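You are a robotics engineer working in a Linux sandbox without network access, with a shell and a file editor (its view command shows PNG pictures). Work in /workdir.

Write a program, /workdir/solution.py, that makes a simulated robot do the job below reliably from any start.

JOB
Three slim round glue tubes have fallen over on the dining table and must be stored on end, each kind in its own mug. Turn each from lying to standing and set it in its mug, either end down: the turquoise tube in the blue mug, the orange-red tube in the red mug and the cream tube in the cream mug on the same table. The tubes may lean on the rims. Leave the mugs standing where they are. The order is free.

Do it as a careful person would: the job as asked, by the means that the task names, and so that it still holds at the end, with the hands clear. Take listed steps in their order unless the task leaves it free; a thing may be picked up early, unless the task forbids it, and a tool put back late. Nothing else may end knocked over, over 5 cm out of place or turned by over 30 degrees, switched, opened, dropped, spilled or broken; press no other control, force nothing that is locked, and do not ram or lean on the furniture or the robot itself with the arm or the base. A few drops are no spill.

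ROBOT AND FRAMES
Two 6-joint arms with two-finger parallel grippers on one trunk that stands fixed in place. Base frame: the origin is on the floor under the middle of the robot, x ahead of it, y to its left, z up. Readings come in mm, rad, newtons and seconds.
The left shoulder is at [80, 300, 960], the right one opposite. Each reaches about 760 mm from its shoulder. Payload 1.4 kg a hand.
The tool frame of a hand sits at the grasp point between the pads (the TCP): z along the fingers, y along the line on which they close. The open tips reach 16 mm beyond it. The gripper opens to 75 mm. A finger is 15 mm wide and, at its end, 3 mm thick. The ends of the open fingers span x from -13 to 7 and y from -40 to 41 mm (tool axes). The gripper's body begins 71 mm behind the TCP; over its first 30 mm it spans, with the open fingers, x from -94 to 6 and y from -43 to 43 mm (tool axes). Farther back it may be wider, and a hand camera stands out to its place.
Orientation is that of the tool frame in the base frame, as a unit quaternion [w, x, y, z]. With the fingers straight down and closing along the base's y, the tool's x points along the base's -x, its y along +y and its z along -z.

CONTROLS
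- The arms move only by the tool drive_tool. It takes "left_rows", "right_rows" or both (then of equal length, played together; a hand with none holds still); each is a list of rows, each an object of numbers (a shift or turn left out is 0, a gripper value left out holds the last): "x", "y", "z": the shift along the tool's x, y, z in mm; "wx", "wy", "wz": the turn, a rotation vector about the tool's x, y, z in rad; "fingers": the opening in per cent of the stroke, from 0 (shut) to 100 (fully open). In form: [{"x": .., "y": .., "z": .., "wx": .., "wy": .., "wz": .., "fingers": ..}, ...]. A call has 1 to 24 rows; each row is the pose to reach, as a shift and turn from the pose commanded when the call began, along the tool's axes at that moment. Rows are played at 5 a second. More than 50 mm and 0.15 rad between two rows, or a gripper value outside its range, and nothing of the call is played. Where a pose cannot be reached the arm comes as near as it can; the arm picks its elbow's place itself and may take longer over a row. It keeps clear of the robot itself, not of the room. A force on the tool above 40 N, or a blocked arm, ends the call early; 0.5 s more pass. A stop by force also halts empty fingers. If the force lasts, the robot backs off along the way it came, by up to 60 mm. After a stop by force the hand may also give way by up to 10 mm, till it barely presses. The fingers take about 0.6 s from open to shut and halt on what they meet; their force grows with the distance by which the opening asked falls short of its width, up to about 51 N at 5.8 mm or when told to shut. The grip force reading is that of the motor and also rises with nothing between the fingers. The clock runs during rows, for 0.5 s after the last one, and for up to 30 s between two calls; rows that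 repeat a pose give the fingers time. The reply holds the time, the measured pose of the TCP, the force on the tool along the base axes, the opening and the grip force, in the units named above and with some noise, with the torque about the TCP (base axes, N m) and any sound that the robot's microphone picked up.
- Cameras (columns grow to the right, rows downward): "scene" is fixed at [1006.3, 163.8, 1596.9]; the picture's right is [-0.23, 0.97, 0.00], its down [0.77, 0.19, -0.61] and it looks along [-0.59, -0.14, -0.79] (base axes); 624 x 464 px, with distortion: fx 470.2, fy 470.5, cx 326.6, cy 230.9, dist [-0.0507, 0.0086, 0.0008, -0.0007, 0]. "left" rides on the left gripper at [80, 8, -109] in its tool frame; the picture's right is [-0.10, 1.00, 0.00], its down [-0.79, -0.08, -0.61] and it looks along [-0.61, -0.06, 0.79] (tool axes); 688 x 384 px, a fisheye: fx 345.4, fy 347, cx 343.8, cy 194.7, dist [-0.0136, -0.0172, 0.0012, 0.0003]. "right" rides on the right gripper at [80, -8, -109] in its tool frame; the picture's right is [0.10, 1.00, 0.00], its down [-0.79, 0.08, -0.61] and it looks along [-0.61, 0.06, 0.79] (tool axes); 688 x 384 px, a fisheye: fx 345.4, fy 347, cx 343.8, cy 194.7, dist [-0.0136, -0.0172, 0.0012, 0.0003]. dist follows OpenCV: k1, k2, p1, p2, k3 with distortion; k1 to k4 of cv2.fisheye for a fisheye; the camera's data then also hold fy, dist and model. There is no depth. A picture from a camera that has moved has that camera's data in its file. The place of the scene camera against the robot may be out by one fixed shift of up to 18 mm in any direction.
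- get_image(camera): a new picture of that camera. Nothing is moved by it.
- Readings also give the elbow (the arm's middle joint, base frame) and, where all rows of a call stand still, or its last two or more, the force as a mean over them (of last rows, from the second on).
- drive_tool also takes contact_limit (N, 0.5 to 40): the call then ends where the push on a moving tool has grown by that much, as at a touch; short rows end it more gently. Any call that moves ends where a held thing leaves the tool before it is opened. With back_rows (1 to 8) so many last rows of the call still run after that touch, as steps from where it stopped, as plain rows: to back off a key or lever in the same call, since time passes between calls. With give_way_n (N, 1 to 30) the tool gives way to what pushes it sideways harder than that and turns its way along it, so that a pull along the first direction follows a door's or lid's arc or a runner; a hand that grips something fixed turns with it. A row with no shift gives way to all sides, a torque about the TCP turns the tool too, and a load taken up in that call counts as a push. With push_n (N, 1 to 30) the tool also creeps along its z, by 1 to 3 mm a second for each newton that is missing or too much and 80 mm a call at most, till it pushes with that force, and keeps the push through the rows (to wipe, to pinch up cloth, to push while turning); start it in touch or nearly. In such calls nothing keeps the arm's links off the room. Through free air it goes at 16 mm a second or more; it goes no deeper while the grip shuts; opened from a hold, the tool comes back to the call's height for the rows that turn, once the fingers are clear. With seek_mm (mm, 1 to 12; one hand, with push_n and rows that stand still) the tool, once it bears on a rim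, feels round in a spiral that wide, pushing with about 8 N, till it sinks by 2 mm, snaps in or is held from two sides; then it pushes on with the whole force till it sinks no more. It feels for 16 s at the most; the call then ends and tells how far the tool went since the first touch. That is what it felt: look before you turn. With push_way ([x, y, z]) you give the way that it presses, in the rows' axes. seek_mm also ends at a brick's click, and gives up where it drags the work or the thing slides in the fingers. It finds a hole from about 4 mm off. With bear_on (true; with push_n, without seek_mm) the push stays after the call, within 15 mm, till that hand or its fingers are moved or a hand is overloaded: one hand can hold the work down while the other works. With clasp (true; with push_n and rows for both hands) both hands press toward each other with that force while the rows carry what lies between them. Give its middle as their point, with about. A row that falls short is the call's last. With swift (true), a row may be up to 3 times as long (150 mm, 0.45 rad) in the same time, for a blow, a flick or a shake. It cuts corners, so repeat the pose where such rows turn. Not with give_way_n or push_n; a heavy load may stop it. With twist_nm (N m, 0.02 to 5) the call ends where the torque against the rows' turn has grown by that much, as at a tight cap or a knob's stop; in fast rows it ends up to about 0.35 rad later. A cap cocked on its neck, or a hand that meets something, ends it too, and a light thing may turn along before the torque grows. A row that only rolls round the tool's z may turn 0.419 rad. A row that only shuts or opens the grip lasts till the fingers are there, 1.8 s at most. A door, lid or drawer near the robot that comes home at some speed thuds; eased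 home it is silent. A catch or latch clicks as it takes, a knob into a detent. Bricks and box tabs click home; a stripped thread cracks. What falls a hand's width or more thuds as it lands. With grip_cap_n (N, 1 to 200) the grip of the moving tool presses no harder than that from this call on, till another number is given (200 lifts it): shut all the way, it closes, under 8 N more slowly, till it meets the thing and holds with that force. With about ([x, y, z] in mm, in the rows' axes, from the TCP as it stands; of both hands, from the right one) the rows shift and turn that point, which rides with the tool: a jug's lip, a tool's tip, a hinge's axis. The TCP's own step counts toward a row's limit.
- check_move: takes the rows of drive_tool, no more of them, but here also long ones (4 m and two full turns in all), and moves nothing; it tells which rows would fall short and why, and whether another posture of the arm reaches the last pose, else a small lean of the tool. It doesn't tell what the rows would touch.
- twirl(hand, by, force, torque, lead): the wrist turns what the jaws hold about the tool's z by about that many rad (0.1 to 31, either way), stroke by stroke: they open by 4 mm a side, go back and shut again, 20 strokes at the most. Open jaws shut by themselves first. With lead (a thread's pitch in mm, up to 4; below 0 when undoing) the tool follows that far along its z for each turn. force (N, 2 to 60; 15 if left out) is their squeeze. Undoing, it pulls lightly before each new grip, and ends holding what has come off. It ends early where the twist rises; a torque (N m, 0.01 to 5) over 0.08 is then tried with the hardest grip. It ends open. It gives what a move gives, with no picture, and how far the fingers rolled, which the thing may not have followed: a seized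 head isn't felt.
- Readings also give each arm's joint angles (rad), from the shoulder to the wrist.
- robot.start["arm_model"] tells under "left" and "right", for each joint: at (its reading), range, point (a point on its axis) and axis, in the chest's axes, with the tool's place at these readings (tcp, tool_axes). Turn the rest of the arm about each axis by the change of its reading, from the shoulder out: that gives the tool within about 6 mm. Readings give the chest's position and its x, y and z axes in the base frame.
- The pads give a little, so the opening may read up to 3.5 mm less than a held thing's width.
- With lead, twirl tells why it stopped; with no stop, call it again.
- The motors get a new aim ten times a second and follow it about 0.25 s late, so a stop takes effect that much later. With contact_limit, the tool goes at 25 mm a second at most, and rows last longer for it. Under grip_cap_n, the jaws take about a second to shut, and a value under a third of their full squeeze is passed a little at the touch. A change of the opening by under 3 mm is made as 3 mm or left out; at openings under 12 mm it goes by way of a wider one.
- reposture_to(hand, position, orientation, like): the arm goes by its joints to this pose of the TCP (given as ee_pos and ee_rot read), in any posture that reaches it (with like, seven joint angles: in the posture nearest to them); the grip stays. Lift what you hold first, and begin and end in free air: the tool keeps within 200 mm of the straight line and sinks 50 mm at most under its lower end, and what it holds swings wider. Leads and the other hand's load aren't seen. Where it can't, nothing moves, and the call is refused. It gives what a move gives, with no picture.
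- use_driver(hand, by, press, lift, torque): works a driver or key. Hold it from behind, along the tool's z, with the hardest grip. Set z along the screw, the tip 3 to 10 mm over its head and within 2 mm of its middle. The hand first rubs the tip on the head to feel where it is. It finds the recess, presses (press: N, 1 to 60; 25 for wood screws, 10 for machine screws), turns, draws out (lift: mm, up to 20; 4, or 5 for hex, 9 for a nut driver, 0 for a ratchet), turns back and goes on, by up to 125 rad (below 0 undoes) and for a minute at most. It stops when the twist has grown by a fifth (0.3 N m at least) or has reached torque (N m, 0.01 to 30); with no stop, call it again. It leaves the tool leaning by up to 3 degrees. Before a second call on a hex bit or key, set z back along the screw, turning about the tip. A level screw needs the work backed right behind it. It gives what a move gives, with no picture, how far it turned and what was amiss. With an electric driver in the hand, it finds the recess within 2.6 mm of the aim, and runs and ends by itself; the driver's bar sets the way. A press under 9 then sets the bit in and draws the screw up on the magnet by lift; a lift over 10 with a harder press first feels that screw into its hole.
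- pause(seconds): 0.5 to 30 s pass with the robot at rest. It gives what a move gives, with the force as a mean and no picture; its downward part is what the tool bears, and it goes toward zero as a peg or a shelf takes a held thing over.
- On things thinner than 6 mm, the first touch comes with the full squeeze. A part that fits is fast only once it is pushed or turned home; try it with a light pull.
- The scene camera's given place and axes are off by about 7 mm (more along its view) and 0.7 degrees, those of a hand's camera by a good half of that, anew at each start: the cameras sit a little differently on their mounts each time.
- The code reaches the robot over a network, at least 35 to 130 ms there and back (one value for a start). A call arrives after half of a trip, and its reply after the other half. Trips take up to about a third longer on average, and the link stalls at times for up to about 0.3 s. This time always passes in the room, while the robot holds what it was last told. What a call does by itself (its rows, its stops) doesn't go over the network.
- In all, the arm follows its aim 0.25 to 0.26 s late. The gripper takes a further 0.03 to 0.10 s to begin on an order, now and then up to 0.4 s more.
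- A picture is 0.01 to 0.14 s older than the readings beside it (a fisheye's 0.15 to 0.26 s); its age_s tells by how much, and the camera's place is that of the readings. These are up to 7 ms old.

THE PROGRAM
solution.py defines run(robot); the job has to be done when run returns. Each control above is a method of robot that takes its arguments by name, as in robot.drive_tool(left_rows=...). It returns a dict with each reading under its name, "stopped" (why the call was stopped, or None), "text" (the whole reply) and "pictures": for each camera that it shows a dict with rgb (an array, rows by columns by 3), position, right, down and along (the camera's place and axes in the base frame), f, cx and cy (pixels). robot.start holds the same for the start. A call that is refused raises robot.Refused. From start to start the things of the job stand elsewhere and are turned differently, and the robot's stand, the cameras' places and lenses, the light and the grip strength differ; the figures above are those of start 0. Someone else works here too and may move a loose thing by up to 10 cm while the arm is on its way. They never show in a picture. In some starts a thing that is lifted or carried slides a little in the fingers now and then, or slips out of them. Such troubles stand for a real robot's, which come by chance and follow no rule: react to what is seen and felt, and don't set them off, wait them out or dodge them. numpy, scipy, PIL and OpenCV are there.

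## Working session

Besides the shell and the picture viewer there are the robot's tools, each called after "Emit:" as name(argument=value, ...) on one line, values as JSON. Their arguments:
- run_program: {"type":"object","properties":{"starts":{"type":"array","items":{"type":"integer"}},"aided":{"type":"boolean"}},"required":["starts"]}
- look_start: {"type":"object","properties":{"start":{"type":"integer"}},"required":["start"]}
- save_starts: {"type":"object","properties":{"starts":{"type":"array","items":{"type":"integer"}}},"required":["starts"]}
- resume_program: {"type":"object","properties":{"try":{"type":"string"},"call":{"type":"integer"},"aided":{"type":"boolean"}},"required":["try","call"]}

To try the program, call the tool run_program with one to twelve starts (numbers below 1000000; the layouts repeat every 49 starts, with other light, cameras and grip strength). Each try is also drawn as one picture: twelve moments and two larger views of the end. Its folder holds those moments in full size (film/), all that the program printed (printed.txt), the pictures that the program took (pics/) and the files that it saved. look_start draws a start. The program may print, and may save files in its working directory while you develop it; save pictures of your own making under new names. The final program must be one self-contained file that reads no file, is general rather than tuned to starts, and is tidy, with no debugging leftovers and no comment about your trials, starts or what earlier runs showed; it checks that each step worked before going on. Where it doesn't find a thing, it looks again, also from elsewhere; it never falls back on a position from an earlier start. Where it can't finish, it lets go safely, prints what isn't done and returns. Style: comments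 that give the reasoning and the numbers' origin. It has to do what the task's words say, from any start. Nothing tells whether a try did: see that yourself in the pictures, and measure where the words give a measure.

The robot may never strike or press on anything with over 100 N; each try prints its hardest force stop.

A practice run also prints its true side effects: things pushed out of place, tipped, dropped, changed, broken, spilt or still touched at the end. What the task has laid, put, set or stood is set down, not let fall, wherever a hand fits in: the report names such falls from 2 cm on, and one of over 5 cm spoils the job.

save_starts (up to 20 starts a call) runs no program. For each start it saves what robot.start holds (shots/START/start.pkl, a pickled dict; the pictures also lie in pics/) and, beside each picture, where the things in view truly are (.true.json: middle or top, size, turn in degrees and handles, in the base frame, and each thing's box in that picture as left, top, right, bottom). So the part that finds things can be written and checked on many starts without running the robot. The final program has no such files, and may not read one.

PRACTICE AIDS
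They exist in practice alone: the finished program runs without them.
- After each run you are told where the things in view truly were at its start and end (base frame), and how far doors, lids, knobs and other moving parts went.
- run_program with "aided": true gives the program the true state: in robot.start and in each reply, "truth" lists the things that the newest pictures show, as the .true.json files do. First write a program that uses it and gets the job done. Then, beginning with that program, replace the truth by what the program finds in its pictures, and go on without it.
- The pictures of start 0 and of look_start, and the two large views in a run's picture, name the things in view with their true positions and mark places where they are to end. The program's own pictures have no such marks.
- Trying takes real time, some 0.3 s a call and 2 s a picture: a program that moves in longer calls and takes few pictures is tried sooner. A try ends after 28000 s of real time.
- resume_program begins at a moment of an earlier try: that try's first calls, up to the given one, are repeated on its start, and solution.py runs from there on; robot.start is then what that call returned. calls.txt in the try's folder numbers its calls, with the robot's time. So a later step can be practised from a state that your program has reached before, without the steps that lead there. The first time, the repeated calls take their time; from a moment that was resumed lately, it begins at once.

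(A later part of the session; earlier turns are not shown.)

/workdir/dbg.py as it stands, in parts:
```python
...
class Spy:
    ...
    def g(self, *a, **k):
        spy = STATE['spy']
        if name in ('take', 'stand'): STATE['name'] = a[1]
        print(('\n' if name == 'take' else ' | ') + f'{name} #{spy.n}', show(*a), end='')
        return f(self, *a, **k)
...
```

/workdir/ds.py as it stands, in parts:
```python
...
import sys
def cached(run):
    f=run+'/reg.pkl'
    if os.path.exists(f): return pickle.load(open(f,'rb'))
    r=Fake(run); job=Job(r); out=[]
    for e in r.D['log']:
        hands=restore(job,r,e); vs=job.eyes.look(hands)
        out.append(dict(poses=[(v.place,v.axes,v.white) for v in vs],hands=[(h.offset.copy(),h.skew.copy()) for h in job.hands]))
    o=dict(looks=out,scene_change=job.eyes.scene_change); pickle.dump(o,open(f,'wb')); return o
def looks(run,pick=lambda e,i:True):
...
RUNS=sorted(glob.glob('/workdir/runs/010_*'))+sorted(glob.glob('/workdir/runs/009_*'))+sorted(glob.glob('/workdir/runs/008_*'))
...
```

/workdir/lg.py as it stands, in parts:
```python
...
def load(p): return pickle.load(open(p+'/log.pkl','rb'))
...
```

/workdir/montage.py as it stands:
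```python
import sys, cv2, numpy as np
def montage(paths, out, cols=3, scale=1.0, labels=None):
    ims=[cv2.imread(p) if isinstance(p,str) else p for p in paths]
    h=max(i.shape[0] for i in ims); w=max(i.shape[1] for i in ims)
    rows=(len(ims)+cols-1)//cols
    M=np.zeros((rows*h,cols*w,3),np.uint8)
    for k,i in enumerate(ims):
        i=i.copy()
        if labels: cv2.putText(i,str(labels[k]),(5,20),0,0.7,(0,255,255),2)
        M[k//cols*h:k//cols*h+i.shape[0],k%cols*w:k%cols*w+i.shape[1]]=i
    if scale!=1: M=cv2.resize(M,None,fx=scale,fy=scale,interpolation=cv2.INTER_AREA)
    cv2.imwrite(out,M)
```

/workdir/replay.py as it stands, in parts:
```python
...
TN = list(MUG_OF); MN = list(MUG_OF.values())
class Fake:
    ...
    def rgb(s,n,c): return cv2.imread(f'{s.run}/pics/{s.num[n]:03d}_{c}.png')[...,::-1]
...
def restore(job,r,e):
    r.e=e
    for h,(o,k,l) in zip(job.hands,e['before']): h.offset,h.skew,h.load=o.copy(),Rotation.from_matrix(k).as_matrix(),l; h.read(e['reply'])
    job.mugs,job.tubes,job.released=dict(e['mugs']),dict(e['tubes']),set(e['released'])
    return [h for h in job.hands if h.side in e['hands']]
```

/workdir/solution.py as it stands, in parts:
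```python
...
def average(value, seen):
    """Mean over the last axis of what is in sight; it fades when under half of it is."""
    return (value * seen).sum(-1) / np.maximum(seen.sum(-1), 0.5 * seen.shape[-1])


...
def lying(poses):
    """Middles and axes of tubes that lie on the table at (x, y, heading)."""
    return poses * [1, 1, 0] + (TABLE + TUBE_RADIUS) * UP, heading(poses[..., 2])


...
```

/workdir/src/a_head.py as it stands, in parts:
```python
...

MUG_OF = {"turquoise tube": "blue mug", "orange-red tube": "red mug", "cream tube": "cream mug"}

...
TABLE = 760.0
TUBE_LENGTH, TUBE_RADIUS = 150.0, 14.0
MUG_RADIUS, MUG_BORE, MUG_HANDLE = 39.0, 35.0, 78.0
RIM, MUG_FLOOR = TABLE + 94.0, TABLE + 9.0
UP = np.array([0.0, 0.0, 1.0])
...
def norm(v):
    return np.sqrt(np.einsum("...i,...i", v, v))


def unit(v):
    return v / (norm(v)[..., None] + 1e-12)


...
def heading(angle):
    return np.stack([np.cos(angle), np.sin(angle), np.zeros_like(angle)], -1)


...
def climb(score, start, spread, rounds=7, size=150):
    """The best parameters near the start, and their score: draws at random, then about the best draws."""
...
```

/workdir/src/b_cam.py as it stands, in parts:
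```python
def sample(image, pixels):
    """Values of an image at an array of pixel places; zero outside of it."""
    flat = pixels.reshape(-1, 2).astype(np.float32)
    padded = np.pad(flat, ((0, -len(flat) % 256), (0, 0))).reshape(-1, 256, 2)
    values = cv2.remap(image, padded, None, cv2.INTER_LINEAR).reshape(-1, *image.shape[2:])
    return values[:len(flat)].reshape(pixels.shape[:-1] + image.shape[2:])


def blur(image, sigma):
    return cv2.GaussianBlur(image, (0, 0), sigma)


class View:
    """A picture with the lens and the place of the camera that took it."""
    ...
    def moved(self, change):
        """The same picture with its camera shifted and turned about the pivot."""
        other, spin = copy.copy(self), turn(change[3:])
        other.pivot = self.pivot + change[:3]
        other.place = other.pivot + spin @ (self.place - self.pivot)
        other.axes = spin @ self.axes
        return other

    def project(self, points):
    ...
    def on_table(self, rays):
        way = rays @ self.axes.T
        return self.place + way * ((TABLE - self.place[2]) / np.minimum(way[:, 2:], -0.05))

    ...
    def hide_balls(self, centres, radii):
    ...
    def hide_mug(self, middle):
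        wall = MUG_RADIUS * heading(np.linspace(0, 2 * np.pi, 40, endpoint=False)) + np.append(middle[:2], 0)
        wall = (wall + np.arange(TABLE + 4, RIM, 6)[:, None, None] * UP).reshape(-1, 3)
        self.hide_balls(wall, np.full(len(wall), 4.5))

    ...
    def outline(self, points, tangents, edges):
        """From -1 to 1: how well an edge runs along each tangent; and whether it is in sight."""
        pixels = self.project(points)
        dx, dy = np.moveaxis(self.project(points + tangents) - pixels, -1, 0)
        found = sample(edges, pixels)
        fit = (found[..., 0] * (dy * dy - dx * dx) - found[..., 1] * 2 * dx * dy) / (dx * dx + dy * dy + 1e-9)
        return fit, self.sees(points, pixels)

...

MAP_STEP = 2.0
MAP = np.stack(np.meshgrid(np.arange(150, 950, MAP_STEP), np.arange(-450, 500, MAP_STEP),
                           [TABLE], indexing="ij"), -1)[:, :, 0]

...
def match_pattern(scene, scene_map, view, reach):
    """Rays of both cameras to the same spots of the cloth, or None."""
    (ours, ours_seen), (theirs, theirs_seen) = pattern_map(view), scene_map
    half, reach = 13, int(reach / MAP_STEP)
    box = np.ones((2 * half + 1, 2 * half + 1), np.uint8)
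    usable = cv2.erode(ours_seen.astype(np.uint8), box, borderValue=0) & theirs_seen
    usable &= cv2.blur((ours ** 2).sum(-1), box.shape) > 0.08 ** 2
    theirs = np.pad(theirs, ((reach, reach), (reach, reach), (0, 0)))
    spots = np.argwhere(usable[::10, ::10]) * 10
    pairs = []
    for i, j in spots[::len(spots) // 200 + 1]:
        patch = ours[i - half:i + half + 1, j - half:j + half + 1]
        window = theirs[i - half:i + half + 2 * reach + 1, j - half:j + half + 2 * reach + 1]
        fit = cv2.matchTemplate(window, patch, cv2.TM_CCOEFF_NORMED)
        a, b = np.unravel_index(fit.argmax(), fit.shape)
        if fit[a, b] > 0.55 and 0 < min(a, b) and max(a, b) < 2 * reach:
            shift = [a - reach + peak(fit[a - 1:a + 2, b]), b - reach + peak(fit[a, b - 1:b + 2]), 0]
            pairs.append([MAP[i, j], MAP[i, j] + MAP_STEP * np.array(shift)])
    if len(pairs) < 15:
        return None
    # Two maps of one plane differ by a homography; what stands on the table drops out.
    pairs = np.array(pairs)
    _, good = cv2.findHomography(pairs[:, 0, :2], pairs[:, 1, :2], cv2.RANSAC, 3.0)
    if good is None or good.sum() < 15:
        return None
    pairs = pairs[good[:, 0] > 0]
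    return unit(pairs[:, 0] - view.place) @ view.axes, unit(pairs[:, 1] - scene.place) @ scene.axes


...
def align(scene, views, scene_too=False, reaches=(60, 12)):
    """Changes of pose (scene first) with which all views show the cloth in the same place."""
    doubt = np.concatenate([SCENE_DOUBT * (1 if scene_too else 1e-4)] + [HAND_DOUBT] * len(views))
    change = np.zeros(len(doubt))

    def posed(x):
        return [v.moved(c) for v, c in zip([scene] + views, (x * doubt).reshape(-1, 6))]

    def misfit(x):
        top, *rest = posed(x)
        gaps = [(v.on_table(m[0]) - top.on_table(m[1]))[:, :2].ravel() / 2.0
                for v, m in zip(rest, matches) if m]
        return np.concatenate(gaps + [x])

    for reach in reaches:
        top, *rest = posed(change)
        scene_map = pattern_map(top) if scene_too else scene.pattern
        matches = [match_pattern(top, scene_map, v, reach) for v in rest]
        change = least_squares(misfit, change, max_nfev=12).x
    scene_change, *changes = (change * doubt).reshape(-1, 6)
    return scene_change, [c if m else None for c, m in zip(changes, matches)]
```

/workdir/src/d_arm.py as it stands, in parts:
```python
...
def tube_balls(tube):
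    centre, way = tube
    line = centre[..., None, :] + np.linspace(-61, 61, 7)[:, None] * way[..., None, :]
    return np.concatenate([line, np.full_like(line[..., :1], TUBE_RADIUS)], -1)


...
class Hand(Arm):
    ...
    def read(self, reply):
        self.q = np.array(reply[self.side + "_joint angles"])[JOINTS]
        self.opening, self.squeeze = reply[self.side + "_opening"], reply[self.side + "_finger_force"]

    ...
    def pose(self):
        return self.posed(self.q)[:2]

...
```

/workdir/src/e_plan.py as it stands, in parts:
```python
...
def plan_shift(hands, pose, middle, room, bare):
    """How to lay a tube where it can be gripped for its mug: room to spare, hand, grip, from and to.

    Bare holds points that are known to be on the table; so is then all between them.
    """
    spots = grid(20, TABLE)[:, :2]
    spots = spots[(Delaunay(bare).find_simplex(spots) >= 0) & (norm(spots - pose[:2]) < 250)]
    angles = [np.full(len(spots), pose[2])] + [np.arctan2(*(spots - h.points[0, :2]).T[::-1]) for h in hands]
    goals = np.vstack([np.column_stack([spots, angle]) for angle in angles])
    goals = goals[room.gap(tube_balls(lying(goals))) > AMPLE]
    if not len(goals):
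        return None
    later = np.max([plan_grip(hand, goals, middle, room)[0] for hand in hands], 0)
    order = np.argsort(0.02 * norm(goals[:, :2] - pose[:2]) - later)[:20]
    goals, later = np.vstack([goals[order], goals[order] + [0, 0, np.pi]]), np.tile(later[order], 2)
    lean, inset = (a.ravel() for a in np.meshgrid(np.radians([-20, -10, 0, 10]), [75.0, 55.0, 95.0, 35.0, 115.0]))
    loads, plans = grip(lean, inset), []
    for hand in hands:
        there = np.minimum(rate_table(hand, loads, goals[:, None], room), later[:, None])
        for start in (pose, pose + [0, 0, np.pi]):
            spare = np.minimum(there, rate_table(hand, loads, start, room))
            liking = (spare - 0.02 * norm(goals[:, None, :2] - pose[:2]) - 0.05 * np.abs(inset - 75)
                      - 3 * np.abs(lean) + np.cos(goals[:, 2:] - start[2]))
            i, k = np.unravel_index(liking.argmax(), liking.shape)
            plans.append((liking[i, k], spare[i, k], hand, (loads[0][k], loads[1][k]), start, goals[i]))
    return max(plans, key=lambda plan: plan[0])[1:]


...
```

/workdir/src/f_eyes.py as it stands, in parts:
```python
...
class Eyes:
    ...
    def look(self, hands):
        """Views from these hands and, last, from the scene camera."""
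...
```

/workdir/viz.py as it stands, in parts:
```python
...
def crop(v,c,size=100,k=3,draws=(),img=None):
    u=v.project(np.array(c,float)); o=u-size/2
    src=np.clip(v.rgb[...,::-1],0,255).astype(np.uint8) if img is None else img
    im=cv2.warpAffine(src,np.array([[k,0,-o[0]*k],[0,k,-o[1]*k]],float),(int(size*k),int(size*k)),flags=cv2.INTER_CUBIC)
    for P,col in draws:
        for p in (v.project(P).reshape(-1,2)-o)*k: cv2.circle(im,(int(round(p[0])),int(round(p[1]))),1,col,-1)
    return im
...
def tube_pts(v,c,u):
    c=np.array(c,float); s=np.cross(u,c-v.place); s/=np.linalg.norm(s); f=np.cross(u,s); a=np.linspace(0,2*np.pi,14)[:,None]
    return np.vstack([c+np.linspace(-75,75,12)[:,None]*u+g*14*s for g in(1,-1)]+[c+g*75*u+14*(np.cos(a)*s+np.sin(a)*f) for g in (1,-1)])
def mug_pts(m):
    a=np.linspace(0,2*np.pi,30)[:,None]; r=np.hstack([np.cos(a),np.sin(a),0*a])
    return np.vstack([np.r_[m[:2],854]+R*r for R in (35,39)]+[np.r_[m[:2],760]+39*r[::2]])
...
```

```bash
cd /workdir && cat > src/c_find.py <<'E'


def near(value, middle, width):
    return np.exp(-0.5 * ((value - middle) / width) ** 2)


def above(value, low, high):
    return np.clip((value - low) / (high - low), 0, 1)


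def likeness(view, name):
    """From 0 to 1 for each pixel: how much it has the colour that the name begins with.

    The figures are the things' colours against the cloth's white (see View.develop), with
    margins for light and shade.
    """
    light, red, yellow = np.moveaxis(view.colour, -1, 0)
    if name.startswith("turquoise"):
        return above(-red, 0.25, 0.5) * near(yellow, 0.02, 0.15)
    if name.startswith(("orange-red", "red")):
        return above(red, 0.25, 0.5) * near(yellow, 0.2, 0.22)
    if name.startswith("blue"):
        return above(-yellow, 0.02, 0.14) * above(-red, -0.15, -0.03)
    if name.startswith("cream"):
        # Lit from the front it is the brightest thing there is, and overexposed it loses its tint.
        tint = near(red, 0.03, 0.06) * near(yellow, 0.08, 0.12) * above(light, -1.1, -0.5)
        return np.maximum(tint, above(view.rgb.min(-1), 215, 235))
    return near(red, 0.04, 0.06) * near(yellow, 0.1, 0.1) * above(light, -1.9, -1.4)  # A mug's lining.


def average(value, seen):
    """Mean over the last axis of what is in sight; it fades when under half of it is."""
    return (value * seen).sum(-1) / np.maximum(seen.sum(-1), 0.5 * seen.shape[-1])


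def rating(value, seen):
    return average(value, seen), seen.mean(-1)


class Clues:
    """What one picture says for the named thing, at any number of poses at once.

    A rating is a score, up to 1, and the share of the thing that is in sight. A soft rating
    takes fewer points on blurred maps: it is for coarse searches.
    """

    def __init__(self, view, name):
        self.view, self.name = view, name
        colour = likeness(view, name).astype(np.float32)
        self.maps = {False: (view.edges, colour), True: (view.soft_edges, blur(colour, 1.0))}

    def colour(self, points):
        return rating(*self.view.tint(points, self.maps[True][1]))


class TubeClues(Clues):
    def flanks(self, line, way, soft=True):
        """The weaker and the stronger of the two edges beside points on a tube's axis."""
        side = TUBE_RADIUS * unit(np.cross(way, line[:, :1] - self.view.place))
        return np.sort([average(*self.view.outline(line + s * side, way, self.maps[soft][0])) for s in (1, -1)], 0)

    def stands_out(self, inner, outer, colour):
        """How far the tube's colour ends between these points."""
        alike, seen = self.view.tint(outer, colour)
        if self.name.startswith("cream"):
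            # The white of the cloth passes for cream too, but side by side the tube is 0.05 yellower.
            own, other = (self.view.tint(points, self.view.colour)[0][..., 2] for points in (inner, outer))
            alike = alike * above(other - own, -0.035, -0.01)
        return average(1 - alike, seen)

    def rate(self, tip, way, length=TUBE_LENGTH, soft=False):
        """Rates a tube from one end over this length; the other end counts if that is all of it."""
        view, (edges, colour) = self.view, self.maps[soft]
        tip, way = tip[:, None], way[:, None]
        side = unit(np.cross(way, tip - view.place))
        front = np.cross(way, side)
        line = tip + np.linspace(9, length - 9, int(length / (25 if soft else 10)) + 1)[:, None] * way
        inner = [line + s * TUBE_RADIUS * side for s in (0.65, -0.65)]
        inside, seen = rating(*view.tint(np.concatenate(inner, 1), colour))
        beside = np.minimum(*(self.stands_out(points, 2.15 * points - 1.15 * line, colour) for points in inner))
        weak, strong = self.flanks(line, way, soft)
        # A tube is plain: no edge runs across it, as those of the cloth's pattern would.
        across, plain = view.outline(line, way, edges)
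        arc = np.array([-0.5, 0.5] if soft else [-0.9, -0.45, 0, 0.45, 0.9])[:, None]
        ends = []
        for end, out in [(tip, -way), (tip + length * way, way)][:1 + (length == TUBE_LENGTH)]:
            # The outline is the near half of an end that faces away, else the far half.
            # The ends are rounded off by about 1 mm.
            half = -front * np.sign(((view.place - end) * out).sum(-1, keepdims=True))
            edge = end - 0.5 * out + (TUBE_RADIUS - 1) * (np.cos(arc) * half + np.sin(arc) * side)
            ends.append(0.6 * average(*view.outline(edge, np.cos(arc) * side - np.sin(arc) * half, edges))
                        + 0.4 * self.stands_out(edge - 7 * out, edge + 7 * out, colour))
        shape = 0.3 * weak + 0.15 * strong + 0.2 * beside + 0.35 * np.mean(ends, 0)
        return inside * (0.1 + 0.9 * shape) - average(np.maximum(-across, 0), plain), seen


class MugClues(Clues):
    # The glaze of the rim against the grey-brown lining: bluer, redder or lighter, in steps
    # of about what is left of the difference on a rim under two pixels wide.
    RIM_CONTRAST = {"blue mug": (0, 0, -8), "red mug": (0, 7, 0), "cream mug": (4, 0, 0)}
    # Points along the middle of the handle, from the mug's axis and over the table.
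    HANDLE = np.array([[50, 81], [58, 80], [65, 77], [70, 68], [71, 58], [71, 48], [68, 39], [61, 32], [52, 27]])

    def __init__(self, view, name):
        super().__init__(view, name)
        self.mark = view.colour @ np.float32(self.RIM_CONTRAST[name])
        tube = next(tube for tube, mug in MUG_OF.items() if mug == name)
        self.content = np.maximum(likeness(view, "lining"), 0.8 * likeness(view, tube)).astype(np.float32)

    def wall(self, rim, shares, drops):
        """Points under the rim, at these shares of the way from the wall's front to its outlines."""
        towards = self.view.place - rim
        facing = np.arctan2(towards[..., 1], towards[..., 0])
        spread = np.arccos(np.minimum(MUG_RADIUS / norm(towards[..., :2]), 1))
        return np.concatenate([rim + MUG_RADIUS * heading(facing + s * spread) - np.outer(drops, UP) for s in shares], 1)

    def glaze(self, rim):
        return self.colour(self.wall(rim[:, None], [0], [15, 50]))

    def rate(self, rim, soft=False):
        view, (edges, colour) = self.view, self.maps[soft]
        rim, angles = rim[:, None], np.linspace(0, 2 * np.pi, 12 if soft else 32, endpoint=False)
        out, along, drops = heading(angles), heading(angles + np.pi / 2), np.linspace(12, 70, 3 if soft else 6)
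        (top, seen), (within, _) = (view.tint(rim + radius * out, self.mark) for radius in (37, 30))
        ring = average(np.clip(top - within, -1, 1), seen)
        bore, lip = (average(*view.outline(rim + radius * out, along, edges)) for radius in (MUG_BORE, MUG_RADIUS))
        sides = average(*view.outline(self.wall(rim, [1, -1], drops), UP, edges))
        content = average(*view.tint(rim + 24 * out[::2], self.content))
        glaze = average(*view.tint(self.wall(rim, [-0.6, 0, 0.6], drops[:-1]), colour))
        shape = 0.4 * ring + 0.25 * bore + 0.15 * lip + 0.2 * sides
        return shape * (0.4 + 0.6 * content) * np.minimum(0.1 + 1.3 * glaze, 1), seen.mean(-1)

    def handle(self, middle, angles):
        """Rates a handle at each heading, where it is seen past the mug and not against it."""
        view, (edges, colour) = self.view, self.maps[False]
        base = np.append(middle[:2], TABLE)
        points = base + self.HANDLE[:, :1] * heading(angles)[:, None] + self.HANDLE[:, 1:] * UP
        along, ray = unit(np.gradient(points, axis=1)), unit(points - view.place)
        side = 5 * unit(np.cross(along, ray))
        sides = np.mean([view.outline(points + s * side, along, edges)[0] for s in (1, -1)], 0)
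        glaze, seen = view.tint(points, colour)
        axis = base + np.linspace(0, RIM - TABLE, 6)[:, None, None, None] * UP
        backed = norm(np.cross(axis - view.place, ray)).min(0) < MUG_RADIUS
        seen &= ~backed | (norm(points - view.place) < norm(axis - view.place).min(0))
        return rating(np.where(backed, 0.7 * sides, 0.25 + 0.75 * sides) * glaze, seen)


def pooled(ratings):
    """One score from those of several pictures, each as far as it has the thing in sight."""
    scores, seen = np.swapaxes(ratings, 0, 1)
    return (scores * seen ** 2).sum(0) / ((seen ** 2).sum(0) + 0.1)


def best_of(score, poses, spread):
    """The best pose and its score: of many rough ones, the few best that lie apart are refined."""
    best, values = (None, 0.0), score(poses, True) if len(poses) else []
    for _ in range(4):
        if len(poses):
            start = poses[values.argmax()]
            best = max(best, climb(score, start, spread, 6, 25 * len(spread) + 25), key=lambda fit: fit[1])
            far = norm((poses - start) / spread) > 5
            poses, values = poses[far], values[far]
    return best


def grid(step, about=None, reach=None):
    """Places (x, y) all over the table, or within reach of one."""
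    spots = MAP[::int(step / MAP_STEP), ::int(step / MAP_STEP), :2].reshape(-1, 2)
    return spots if about is None else spots[norm(spots - about[:2]) < reach]


def at_height(spots, height):
    return np.concatenate([spots[..., :2], np.full_like(spots[..., :1], height)], -1)


def lying(poses):
    """Middles and axes of tubes that lie on the table at (x, y, heading)."""
    return at_height(poses, TABLE + TUBE_RADIUS), heading(poses[..., 2])


def find_mug(views, name, about=None, reach=None):
    """The middle (x, y) of a mug, and its score."""
    clues = [MugClues(view, name) for view in views]
    spots = grid(4, about, reach)
    spots = spots[pooled([clue.glaze(at_height(spots, RIM)) for clue in clues]) > 0.2]
    return best_of(lambda spots, soft=False: pooled([clue.rate(at_height(spots, RIM), soft) for clue in clues]),
                   spots, np.array([3.0, 3.0]))


def find_handle(views, name, middle):
    """The heading of a mug's handle; nan unless it is clear."""
    angles = np.radians(np.arange(0, 360, 4))
    scores = pooled([MugClues(view, name).handle(middle, angles) for view in views])
    best = scores.argmax()
    rival = scores[np.cos(angles - angles[best]) < 0.8].max()
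    return angles[best] if scores[best] > max(0.2, rival + 0.1) else np.nan


def find_lying(views, name, about=None, reach=None):
    """The pose (x, y, heading) of a lying tube, and its score."""
    clues = [TubeClues(view, name) for view in views]

    def score(poses, soft=False):
        centre, way = lying(poses)
        return pooled([clue.rate(centre - TUBE_LENGTH / 2 * way, way, soft=soft) for clue in clues])

    # Cheap sieves first: the colour at the middle, then colour and flanks at three places.
    spots, angles = grid(6, about, reach), np.radians(np.arange(0, 180, 6))
    spots = spots[pooled([clue.colour(at_height(spots[:, None], TABLE + TUBE_RADIUS)) for clue in clues]) > 0.25]
    poses = np.column_stack([np.repeat(spots, len(angles), 0), np.tile(angles, len(spots))])
    centre, way = lying(poses)
    line = centre[:, None] + np.array([-55, 0, 55])[:, None] * way[:, None]
    colours = np.array([clue.colour(line) for clue in clues])
    keep = pooled(colours) > 0.3
    flanks = pooled([(colour * clue.flanks(line[keep], way[keep, None])[0], seen)
                     for clue, (colour, seen) in zip(clues, colours[..., keep])])
    return best_of(score, poses[keep][np.argsort(-flanks)[:3000]], np.array([4, 4, 0.04]))


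def find_standing(views, name, middle):
    """Top end and direction of a tube that stands in the mug, and its score."""
    clues = [TubeClues(view, name) for view in views]
    play = MUG_BORE - TUBE_RADIUS

    def tube(offsets):
        """From where its axis crosses the mug's floor and its mouth."""
        foot, mouth = (at_height(middle[:2] + offsets[..., i:i + 2], z) for i, z in ((0, MUG_FLOOR), (2, RIM)))
        way = unit(foot - mouth)
        return foot - (TUBE_LENGTH + TUBE_RADIUS * norm(way[..., :2]))[..., None] * way, way

    def score(offsets, soft=False):
        beyond = np.maximum(norm(offsets.reshape(-1, 2, 2)) - play - 4, 0).sum(-1)
        return pooled([clue.rate(*tube(offsets), 70, soft) for clue in clues]) - 0.03 * beyond

    ways = heading(np.radians(np.arange(0, 360, 8)))[:, :2]
    offsets = np.vstack([np.hstack([foot * ways, mouth * ways]) for foot, mouth in ((-1, 1), (0, 1), (1, 1), (0, 0.4))])
    offsets, value = best_of(score, play * offsets, np.array([5.0, 5.0, 3.0, 3.0]))
    return (None if offsets is None else tube(offsets)), value


def find_held(views, name, foot, way):
    """The foot of a tube that hangs from a hand about here, the direction towards it, and its score."""
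    clues = [TubeClues(view, name) for view in views]
    doubt = np.array([18, 18, 18, 0.12, 0.12])

    def tube(changes):
        return foot + changes[..., :3], unit(way + at_height(changes[..., 3:], 0))

    def score(changes, soft=False):
        tip, down = tube(changes)
        return pooled([clue.rate(tip, -down, 100, soft) for clue in clues]) - 0.01 * norm(changes / doubt) ** 2

    changes = np.random.default_rng(0).standard_normal((12000, 5)) * doubt
    changes, value = best_of(score, changes, doubt / 3.5)
    return (None if changes is None else tube(changes)), value
E
python - <<'E'
s=open('/workdir/src/b_cam.py').read()
s=s.replace('''    flat = pixels.reshape(-1, 2).astype(np.float32)
    padded = np.pad(flat, ((0, -len(flat) % 256), (0, 0))).reshape(-1, 256, 2)
''','''    flat = pixels.reshape(-1, 2).astype(np.float32)
    padded = np.pad(flat, ((0, 256 - len(flat) % 256), (0, 0))).reshape(-1, 256, 2)
''')
s=s.replace('''    """Rays of both cameras to the same spots of the cloth, or None."""''','''    """Pairs of rays, each in its camera's axes, from this view and the scene's to the same spots of the cloth."""''')
s=s.replace('''    if len(pairs) < 15:
        return None
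    # Two maps of one plane differ by a homography; what stands on the table drops out.
    pairs = np.array(pairs)
    _, good = cv2.findHomography(pairs[:, 0, :2], pairs[:, 1, :2], cv2.RANSAC, 3.0)
    if good is None or good.sum() < 15:
        return None
    pairs = pairs[good[:, 0] > 0]
    return unit(pairs[:, 0] - view.place) @ view.axes, unit(pairs[:, 1] - scene.place) @ scene.axes
''','''    if len(pairs) < FEWEST_MATCHES:
        return []
    # Two maps of one plane differ by a homography; what stands on the table drops out.
    pairs = np.array(pairs)
    good = cv2.findHomography(pairs[:, 0, :2], pairs[:, 1, :2], cv2.RANSAC, 3.0)[1][:, 0] > 0
    if good.sum() < FEWEST_MATCHES:
        return []
    return np.stack([unit(pairs[good, i] - v.place) @ v.axes for i, v in enumerate((view, scene))], 1)


def match_widely(scene, scene_map, view, reach):
    """The same for a camera that may be aimed off by more than the reach covers."""
    best = []
    for tilt in ((0, 0), (1, 0), (-1, 0), (0, 1), (0, -1)):
        if len(best) < 3 * FEWEST_MATCHES:
            aimed = view.moved(np.append(np.zeros(3), 0.1 * view.axes[:, :2] @ tilt))
            best = max(best, match_pattern(scene, scene_map, aimed, reach), key=len)
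    return best
''')
s=s.replace('''MAP_STEP = 2.0
''','''MAP_STEP = 2.0
FEWEST_MATCHES = 15
''')
s=s.replace('''        gaps = [(v.on_table(m[0]) - top.on_table(m[1]))[:, :2].ravel() / 2.0
                for v, m in zip(rest, matches) if m]''','''        gaps = [(v.on_table(m[:, 0]) - top.on_table(m[:, 1]))[:, :2].ravel() / 2.0
                for v, m in zip(rest, matches) if len(m)]''')
s=s.replace('''        matches = [match_pattern(top, scene_map, v, reach) for v in rest]
''','''        match = match_widely if reach == reaches[0] else match_pattern
        matches = [match(top, scene_map, v, reach) for v in rest]
''')
s=s.replace("[c if m else None for c, m in","[c if len(m) else None for c, m in")
open('/workdir/src/b_cam.py','w').write(s)
s=open('/workdir/src/e_plan.py').read()
s=s.replace("spots = grid(20, TABLE)[:, :2]","spots = grid(20)")
open('/workdir/src/e_plan.py','w').write(s)
s=open('/workdir/ds.py').read()
s=s.replace("""        hands=restore(job,r,e); vs=job.eyes.look(hands)
        out.append(dict(""","""        del COUNTS[:]; hands=restore(job,r,e); vs=job.eyes.look(hands)
        out.append(dict(counts=list(COUNTS),""")
s=s.replace("def cached(run):","""import replay
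COUNTS=[]; _mp=replay.match_pattern
def mp(*a):
    m=_mp(*a); COUNTS.append((a[3],len(m))); return m
replay.match_pattern=mp
def cached(run):""")
open('/workdir/ds.py','w').write(s)
E
rm runs/*/reg.pkl; export OMP_NUM_THREADS=1 OPENBLAS_NUM_THREADS=1; time (python ds.py 0 >o0 & python ds.py 1 >o1; wait); grep fail o0 o1
python - <<'E'
import pickle,glob,numpy as np
S={}
for f in sorted(glob.glob('/workdir/runs/*/reg.pkl')):
    C=pickle.load(open(f,'rb')); L=pickle.load(open(f[:-7]+'log.pkl','rb'))['log']
    for i,(c,e) in enumerate(zip(C['looks'],L)):
        n=len(e['hands']); fin=[k for r,k in c['counts'][-n:]]
        t=[x for x in e['tag'] if x in('survey','take','lay','sight_load')][-1]
        S.setdefault(t,[]).extend(fin)
        if min(fin)<25: print(f[14:-8],i,t,c['counts'])
for t in S: print(t,np.percentile(S[t],[0,5,50,95]))
E
```

```text
009_start2 7 take [(60, 22), (60, 16), (60, 15), (60, 0), (60, 30), (12, 23)]
009_start2 8 take [(60, 16), (60, 0), (60, 0), (60, 0), (60, 0), (12, 18)]
009_start2 10 take [(60, 18), (60, 0), (60, 0), (60, 0), (60, 27), (12, 22)]
009_start2 11 take [(60, 15), (60, 0), (60, 15), (60, 0), (60, 0), (12, 19)]
009_start2 14 take [(60, 18), (60, 0), (60, 0), (60, 0), (60, 0), (12, 21)]
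009_start2 16 take [(60, 19), (60, 16), (60, 17), (60, 0), (60, 27), (12, 20)]
009_start2 17 take [(60, 0), (60, 0), (60, 0), (60, 0), (60, 0), (12, 18)]
009_start2 19 take [(60, 21), (60, 0), (60, 0), (60, 0), (60, 15), (12, 19)]
009_start2 20 take [(60, 0), (60, 0), (60, 0), (60, 0), (60, 0), (12, 0)]
009_start9 18 sight_load [(60, 24), (60, 0), (60, 19), (60, 47), (12, 23)]
010_start18 2 take [(60, 16), (60, 0), (60, 15), (60, 17), (60, 0), (12, 23)]
survey [40. 51. 71. 96.]
take [  0.    26.4   68.5  102.15]
sight_load [ 23.   38.4  70.  102. ]
lay [28.   30.8  58.5  87.65]
real	4m5.347s
user	7m40.986s
sys	0m1.948s
```

```bash
cd /workdir && cat > t3.py <<'E'
from ds import *
import time
out=[]
def ang(a,b,per): return np.degrees((a-b+per/2)%per-per/2)
for run in RUNS[int(sys.argv[1])::2]:
    sv=[i for i,e in enumerate(pickle.load(open(run+'/log.pkl','rb'))['log']) if 'survey' in e['tag']]
    for i,e,job,vs in looks(run,lambda e,i:i in (sv[0],sv[len(sv)//2],sv[-1])):
        T=e['true']; M={}
        def rec(kind,name,val,err,false,t,extra=0): out.append(dict(run=run[14:],i=i,kind=kind,name=name,val=val,err=err,false=false,t=t,extra=extra))
        for tn,name in MUG_OF.items():
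            c=T[name]; t=time.time(); p,val=find_mug(vs,name); t=time.time()-t; M[name]=p
            ws=[copy.copy(v) for v in vs]
            for w in ws: w.hide_balls(np.r_[c[:2],820][None]+40*unit(w.place-np.r_[c[:2],820]),np.array([60.]))
            rec('mug' if T[tn][0][2]<780 else 'mugfull',name,val,norm(p-c[:2]),find_mug(ws,name)[1],t)
            t=time.time(); h=find_handle(vs,name,p); rec('handle',name,float(np.isfinite(h)),0 if np.isnan(h) else abs(ang(h,c[2],2*np.pi)),0,time.time()-t)
        for v in vs:
            for m in MN: v.hide_mug(M[m])
        for name in TN:
            c,u=T[name]; t=time.time(); p,val=find_standing(vs,name,M[MUG_OF[name]]); t=time.time()-t
            if c[2]>780:
                rec('stand',name,val,norm(p[0]-(c+75*u*np.sign(u[2]))),0,t); b=tube_balls((p[0]+75*p[1],p[1]))
                for v in vs: v.hide_balls(b[:,:3],b[:,3]+4)
            else: rec('nostand',name,0,0,val,t)
        for name in TN:
            c,u=T[name]; t=time.time(); p,val=find_lying(vs,name); t=time.time()-t
            if c[2]<780: rec('lie',name,val,norm(p[:2]-c[:2]),0,t,abs(ang(p[2],np.arctan2(u[1],u[0]),np.pi)))
            else: rec('nolie',name,0,0,val,t)
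pickle.dump(out,open(f'ev{sys.argv[1]}.pkl','wb'))
E
cat > ev.py <<'E'
import pickle,numpy as np
np.set_printoptions(precision=2,suppress=True,linewidth=200)
F=pickle.load(open('ev0.pkl','rb'))+pickle.load(open('ev1.pkl','rb'))
for k in sorted({(f['kind'],f['name']) for f in F}):
    G=[f for f in F if (f['kind'],f['name'])==k]; g=lambda a,q:np.percentile([f[a] for f in G],q); w=lambda a,s:(lambda f:f"{f['run']}:{f['i']}")(max(G,key=lambda f:s*f[a]))
    o=f'{k[0]:8}{k[1][:6]:7}{len(G):3} t{g("t",50):.1f}'
    if g('val',100): o+=f' val{g("val",[0,10,50])} {w("val",-1)} err{g("err",[50,90,100]).round()} {w("err",1)}'
    if g('false',100): o+=f' false{g("false",[50,90,100])} {w("false",1)}'
    if g('extra',100): o+=f' x{g("extra",[50,90,100]).round(1)}'
    if k[0]=='handle': o+=' %.2f'%np.mean([f['val'] for f in G])
    print(o)
E
export OMP_NUM_THREADS=1 OPENBLAS_NUM_THREADS=1; time (python t3.py 0 & python t3.py 1; wait); python ev.py
```

```text
Traceback (most recent call last):
  File "/workdir/t3.py", line 21, in <module>
    rec('stand',name,val,norm(p[0]-(c+75*u*np.sign(u[2]))),0,t); b=tube_balls((p[0]+75*p[1],p[1]))
                              ~^^^
TypeError: 'NoneType' object is not subscriptable

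real	3m35.545s
user	4m17.388s
sys	0m10.443s
Traceback (most recent call last):
  File "/workdir/ev.py", line 3, in <module>
    F=pickle.load(open('ev0.pkl','rb'))+pickle.load(open('ev1.pkl','rb'))
                                                    ~~~~^^^^^^^^^^^^^^^^
FileNotFoundError: [Errno 2] No such file or directory: 'ev1.pkl'
```

```bash
cd /workdir && python - <<'E'
s=open('src/c_find.py').read()
old=s[s.index("def best_of("):s.index("def grid(")]
new='''def best_of(score, poses, spread):
    """The best pose and its score: of many rough ones, the few best that lie apart are refined."""
    fits, values = [(np.zeros(len(spread)), -1.0)], score(poses, True) if len(poses) else []
    while len(poses) and len(fits) < 5:
        start = poses[values.argmax()]
        fits.append(climb(score, start, spread, 6, 25 * len(spread) + 25))
        far = norm((poses - start) / spread) > 5
        poses, values = poses[far], values[far]
    return max(fits, key=lambda fit: fit[1])


'''
s=s.replace(old,new)
s=s.replace("return (None if offsets is None else tube(offsets)), value","return tube(offsets), value").replace("return (None if changes is None else tube(changes)), value","return tube(changes), value")
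open('src/c_find.py','w').write(s)
E
export OMP_NUM_THREADS=1 OPENBLAS_NUM_THREADS=1; time python t3.py 1; python ev.py
```

```text
handle  blue m  60 t0.0 val[1. 1. 1.] 010_start13:0 err[ 3.  4. 12.] 010_start14:22 1.00
handle  cream   60 t0.1 val[0. 0. 1.] 010_start13:9 err[0. 3. 9.] 010_start21:0 0.53
handle  red mu  60 t0.0 val[0.  0.9 1. ] 010_start34:0 err[ 1.  4. 64.] 010_start33:13 0.90
lie     cream   28 t1.8 val[0.41 0.5  0.57] 010_start46:0 err[3. 6. 7.] 009_start1:0 x[0.3 0.6 1. ]
lie     orange  43 t0.9 val[0.61 0.63 0.67] 009_start4:11 err[3. 5. 7.] 010_start21:0 x[0.3 0.8 1.2]
lie     turquo  40 t0.3 val[0.67 0.69 0.71] 009_start9:26 err[3. 6. 7.] 010_start21:0 x[0.4 1.3 1.4]
mug     blue m  40 t0.3 val[0.32 0.45 0.52] 008_start3:0 err[4. 6. 7.] 010_start34:12 false[0.06 0.11 0.12] 010_start47:0
mug     cream   28 t0.9 val[0.24 0.29 0.37] 010_start13:9 err[5. 6. 8.] 009_start5:0 false[0.11 0.17 0.22] 008_start3:0
mug     red mu  43 t0.5 val[0.19 0.4  0.48] 009_start4:0 err[3. 7. 8.] 009_start4:11 false[0.1  0.13 0.16] 010_start34:12
mugfull blue m  20 t0.3 val[0.21 0.33 0.37] 008_start3:19 err[4. 6. 7.] 010_start34:26 false[0.06 0.08 0.09] 009_start1:26
mugfull cream   32 t0.9 val[0.22 0.26 0.37] 009_start4:23 err[4. 7. 8.] 009_start5:20 false[0.12 0.18 0.21] 008_start3:19
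mugfull red mu  17 t0.5 val[0.08 0.08 0.25] 010_start33:13 err[  4. 493. 669.] 009_start4:23 false[0.1  0.11 0.16] 010_start34:26
nolie   cream   32 t1.7 false[0.26 0.29 0.3 ] 008_start3:8
nolie   orange  17 t0.8 false[0.29 0.33 0.37] 009_start5:20
nolie   turquo  20 t0.0
nostand cream   28 t0.3 false[0.16 0.27 0.44] 008_start3:0
nostand orange  43 t0.2 false[0.   0.01 0.03] 009_start9:26
nostand turquo  40 t0.2
stand   cream   32 t0.3 val[0.28 0.31 0.36] 010_start33:25 err[12. 48. 52.] 010_start14:10
stand   orange  17 t0.2 val[-0.    0.1   0.48] 010_start33:13 err[  5. 518. 638.] 009_start4:23
stand   turquo  20 t0.2 val[0.43 0.54 0.6 ] 008_start3:19 err[ 5. 16. 72.] 010_start33:25
real	3m31.469s
user	3m25.668s
sys	0m8.438s
```

```bash
cd /workdir && cat > t8.py <<'E'
from ds import *
from viz import *
from montage import montage
ims=[];lab=[]
for spec in sys.argv[1:]:
    run,i0,k=spec.split(':'); k=int(k); name=MN[k]
    for i,e,job,vs in looks('runs/'+run,lambda e,i:i==int(i0)):
        T=e['true']; m,val=find_mug(vs,name,T[name],12); rim=np.r_[m,RIM]
        sc=[MugClues(v,name).rate(rim[None]) for v in vs]
        for v in vs: v.hide_mug(m)
        (tip,way),sv=find_standing(vs,TN[k],m)
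        for v,s in zip(vs,sc):
            sz=max(60,v.focal[0]*230/norm(rim-v.place)); t=TubeClues(v,TN[k]).rate(tip[None],way[None],70)
            ims.append(cv2.resize(crop(v,rim,sz,220/sz,[(mug_pts(m)[30:60:2],(255,0,255)),(tube_pts(v,tip+75*way,way)[np.r_[0:6,12:18,38:52]],(0,255,0))]),(220,220))); lab.append('%.2f/%.1f %.2f/%.1f'%(s[0][0],s[1][0],t[0][0],t[1][0]))
montage(ims,'v/a.png',cols=9,labels=lab)
E
python t8.py 010_start33:13:1 009_start4:23:1 009_start4:0:1 010_start13:9:2 008_start3:0:2 010_start14:10:2 010_start33:25:2 010_start33:25:0 008_start3:19:0 010_start21:21:2 010_start47:25:2 010_start6:21:2
```

```text
(no output)
```

View /workdir/v/a.png

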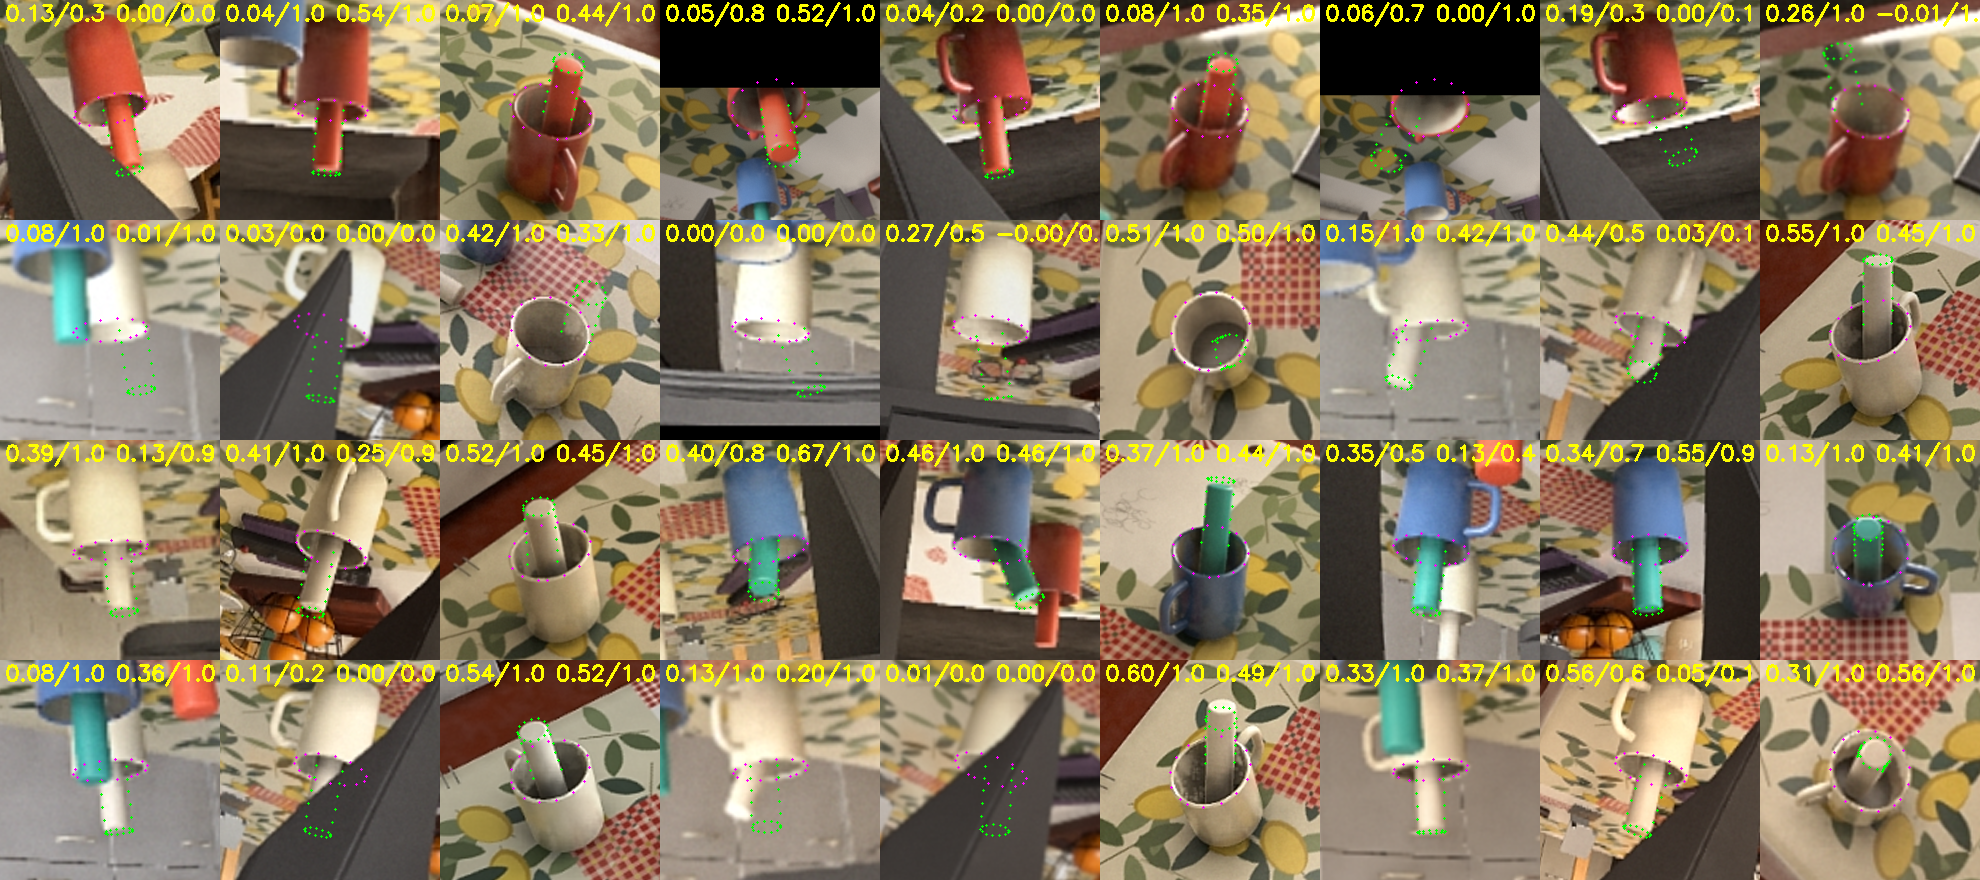

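```bash
cd /workdir && python - <<'E'
s=open('src/c_find.py').read()
s=s.replace("ring = average(np.clip(top - within, -1, 1), seen)","ring = average(np.clip(top - within, -0.2, 1), seen)")
s=s.replace("""        return shape * (0.4 + 0.6 * content) * np.minimum(0.1 + 1.3 * glaze, 1), seen.mean(-1)
""","""        # A flat view shows little of the mouth, and counts for less.
        steep = above(unit(view.place - rim[:, 0])[:, 2], -0.1, 0.6)
        return shape * (0.5 + 0.5 * content) * np.minimum(0.1 + 1.3 * glaze, 1), seen.mean(-1) * steep
""")
open('src/c_find.py','w').write(s)
E
cat > t9.py <<'E'
from ds import *
import time
out=[]
def ang(a,b,per): return np.degrees((a-b+per/2)%per-per/2)
for run in RUNS[int(sys.argv[1])::2]:
    for i,e,job,vs in looks(run,lambda e,i:'survey' not in e['tag'] or i==0):
        T=e['true']; name=e['name']
        def rec(kind,name,val,err,false,t,extra=0): out.append(dict(run=run[14:],i=i,kind=kind,name=name,val=val,err=err,false=false,t=t,extra=extra))
        def mug(kind,mn,reach):
            c=T[mn]; t=time.time(); p,val=find_mug(vs,mn,c,reach); t=time.time()-t
            ws=[copy.copy(v) for v in vs]
            for w in ws: w.hide_balls(np.r_[c[:2],820][None]+40*unit(w.place-np.r_[c[:2],820]),np.array([60.]))
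            rec(kind,mn,val,norm(p-c[:2]),find_mug(ws,mn,c,reach)[1],t); return p
        if i==0:
            for mn in MN: mug('mug0',mn,2000)
        elif 'take' in e['tag']:
            mug('mugtake',MUG_OF[name],130)
            for v in vs:
                for m in MN: v.hide_mug(T[m])
            c,u=T[name]; 
            if norm(c[:2]-e['tubes'][name][:2])>15: rec('moved',name,0,0,find_lying(vs,name,e['tubes'][name],20)[1],0); continue
            for kind,ws in (('take2',vs),('take1',vs[:1])):
                t=time.time(); p,val=find_lying(ws,name,c,25); rec(kind,name,val,norm(p[:2]-c[:2]),0,time.time()-t,abs(ang(p[2],np.arctan2(u[1],u[0]),np.pi)))
        elif 'sight_load' in e['tag'] and run[14:17]=='010':
            h=[h for h in job.hands if h.load][0]; p,a=h.pose; way=a@h.load[1]; foot=p+a@h.load[0]+75*way; c,u=T[name]; u=u*np.sign(u@way); tf=c+75*u
            seat=tf[2]<820; m=mug('mugseat' if seat else 'mughov',MUG_OF[name],130)
            if seat: continue
            for v in vs: v.hide_mug(m)
            t=time.time(); (f,w),val=find_held(vs,name,foot,way); t=time.time()-t
            rec('held',name,val,norm((f-tf)[:2]-m+T[MUG_OF[name]][:2]),0,t,np.degrees(norm(w-u))); rec('heldz',name,val,abs(f-tf)[2],0,t)
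pickle.dump(out,open(f'ev{sys.argv[1]}.pkl','wb'))
E
export OMP_NUM_THREADS=1 OPENBLAS_NUM_THREADS=1; time (python t9.py 0 & python t9.py 1; wait); python ev.py
```

```text
held    cream   16 t0.3 val[0.34 0.37 0.43] 010_start33:22 err[ 6. 24. 24.] 010_start14:7 x[ 5.4 18.  19.3]
held    orange  19 t0.2 val[0.49 0.61 0.66] 010_start33:10 err[ 3.  9. 11.] 010_start46:19 x[2.6 6.6 7.4]
held    turquo  18 t0.2 val[0.4  0.57 0.71] 010_start33:16 err[ 6. 21. 27.] 010_start33:17 x[ 5.1 17.  21.6]
heldz   cream   16 t0.3 val[0.34 0.37 0.43] 010_start33:22 err[1. 4. 4.] 010_start6:7
heldz   orange  19 t0.2 val[0.49 0.61 0.66] 010_start33:10 err[1. 2. 4.] 010_start33:10
heldz   turquo  18 t0.2 val[0.4  0.57 0.71] 010_start33:16 err[ 0.  5. 17.] 010_start6:13
moved   cream    7 t0.0 false[0.26 0.28 0.29] 009_start6:5
moved   orange   2 t0.0 false[-0.39  0.1   0.22] 010_start33:2
mug0    blue m  20 t0.3 val[0.31 0.46 0.54] 008_start3:0 err[4. 6. 6.] 010_start13:0 false[0.07 0.09 0.11] 010_start47:0
mug0    cream   20 t1.0 val[0.33 0.38 0.49] 008_start0:0 err[5. 7. 8.] 009_start5:0 false[0.18 0.22 0.26] 008_start3:0
mug0    red mu  20 t0.5 val[0.2  0.37 0.49] 009_start4:0 err[4. 6. 7.] 010_start21:0 false[0.11 0.14 0.15] 010_start34:0
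mughov  blue m  18 t0.1 val[0.39 0.44 0.55] 010_start34:15 err[3. 7. 7.] 010_start34:16 false[0.06 0.14 0.17] 010_start13:7
mughov  cream   16 t0.2 val[0.38 0.41 0.48] 010_start6:7 err[4. 6. 7.] 010_start34:10 false[0.13 0.2  0.24] 010_start6:8
mughov  red mu  19 t0.1 val[0.23 0.28 0.42] 010_start33:10 err[4. 7. 7.] 010_start47:23 false[0.05 0.11 0.13] 010_start47:23
mugseat blue m  10 t0.1 val[0.36 0.4  0.44] 010_start33:18 err[4. 7. 7.] 010_start13:8 false[0.05 0.1  0.13] 010_start13:8
mugseat cream    9 t0.2 val[0.44 0.48 0.56] 010_start6:9 err[4. 6. 6.] 010_start34:11 false[0.14 0.18 0.27] 010_start6:9
mugseat red mu  10 t0.1 val[0.2  0.21 0.28] 010_start33:12 err[4. 7. 7.] 010_start13:17 false[0.05 0.1  0.13] 010_start47:24
mugtake blue m  40 t0.1 val[0.29 0.43 0.56] 008_start3:10 err[4. 6. 8.] 010_start34:14 false[0.05 0.08 0.1 ] 010_start47:12
mugtake cream  110 t0.2 val[0.32 0.38 0.55] 008_start0:5 err[5. 7. 9.] 009_start5:1 false[0.19 0.27 0.29] 010_start6:6
mugtake red mu  48 t0.1 val[0.27 0.29 0.44] 010_start13:11 err[4. 6. 8.] 010_start21:17 false[0.05 0.08 0.11] 009_start4:19
take1   cream  103 t0.1 val[-1.    0.38  0.5 ] 010_start18:1 err[  4.  13. 515.] 010_start47:1 x[0.3 0.7 9. ]
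take1   orange  46 t0.1 val[-1.    0.44  0.56] 009_start17:19 err[  4.  17. 331.] 009_start17:19 x[0.3 0.8 4. ]
take1   turquo  40 t0.1 val[-1.    0.43  0.52] 010_start2:16 err[  4.   6. 479.] 010_start2:16 x[0.8 2.  3.1]
take2   cream  103 t0.3 val[-1.    0.41  0.53] 009_start1:4 err[  3.   7. 502.] 009_start1:4 x[ 0.3  0.7 13.1]
take2   orange  46 t0.2 val[0.46 0.51 0.58] 008_start3:14 err[ 4.  7. 15.] 010_start6:17 x[0.3 0.8 2.5]
take2   turquo  40 t0.2 val[0.35 0.47 0.54] 009_start9:20 err[ 3.  6. 13.] 009_start4:12 x[0.4 1.3 2.9]
real	2m16.367s
user	4m26.768s
sys	0m2.884s
```

```bash
cd /workdir && cat > t10.py <<'E'
from ds import *
from viz import *
from montage import montage
F=pickle.load(open('ev0.pkl','rb'))+pickle.load(open('ev1.pkl','rb'))
G=[f for f in F if f['kind'] in('take1','take2') and (f['err']>10 or f['val']<0.33)]
ims=[];lab=[]; done=set()
for f in G:
    if (f['run'],f['i']) in done: continue
    done.add((f['run'],f['i']))
    for i,e,job,vs in looks('runs/'+f['run'],lambda e,i:i==f['i']):
        T=e['true']; name=e['name']; c,u=T[name]
        for v in vs:
            for m in MN: v.hide_mug(T[m])
        p,val=find_lying(vs,name,c,25); p1,val1=find_lying(vs[:1],name,c,25)
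        v=vs[0]; im=np.clip(v.rgb[...,::-1]*(0.6+0.4*(v.depth[...,None]>4000)),0,255).astype(np.uint8).copy()
        for P,col in ((tube_pts(v,c,u),(255,0,255)),(tube_pts(v,*lying(p)),(0,255,0)),(tube_pts(v,*lying(p1)),(255,255,0))):
            for q in v.project(P): cv2.circle(im,(int(q[0]),int(q[1])),2,col,-1)
        ims.append(im[:,120:570]); lab.append(f"{f['run']}:{i} {val:.2f} {val1:.2f} z{job.hands[e['hands'][0]=='right'].pose[0][2]:.0f}")
print(len(ims)); montage(ims[:24],'v/a.png',cols=6,scale=0.72,labels=lab)
E
python t10.py
```

```text
26
```

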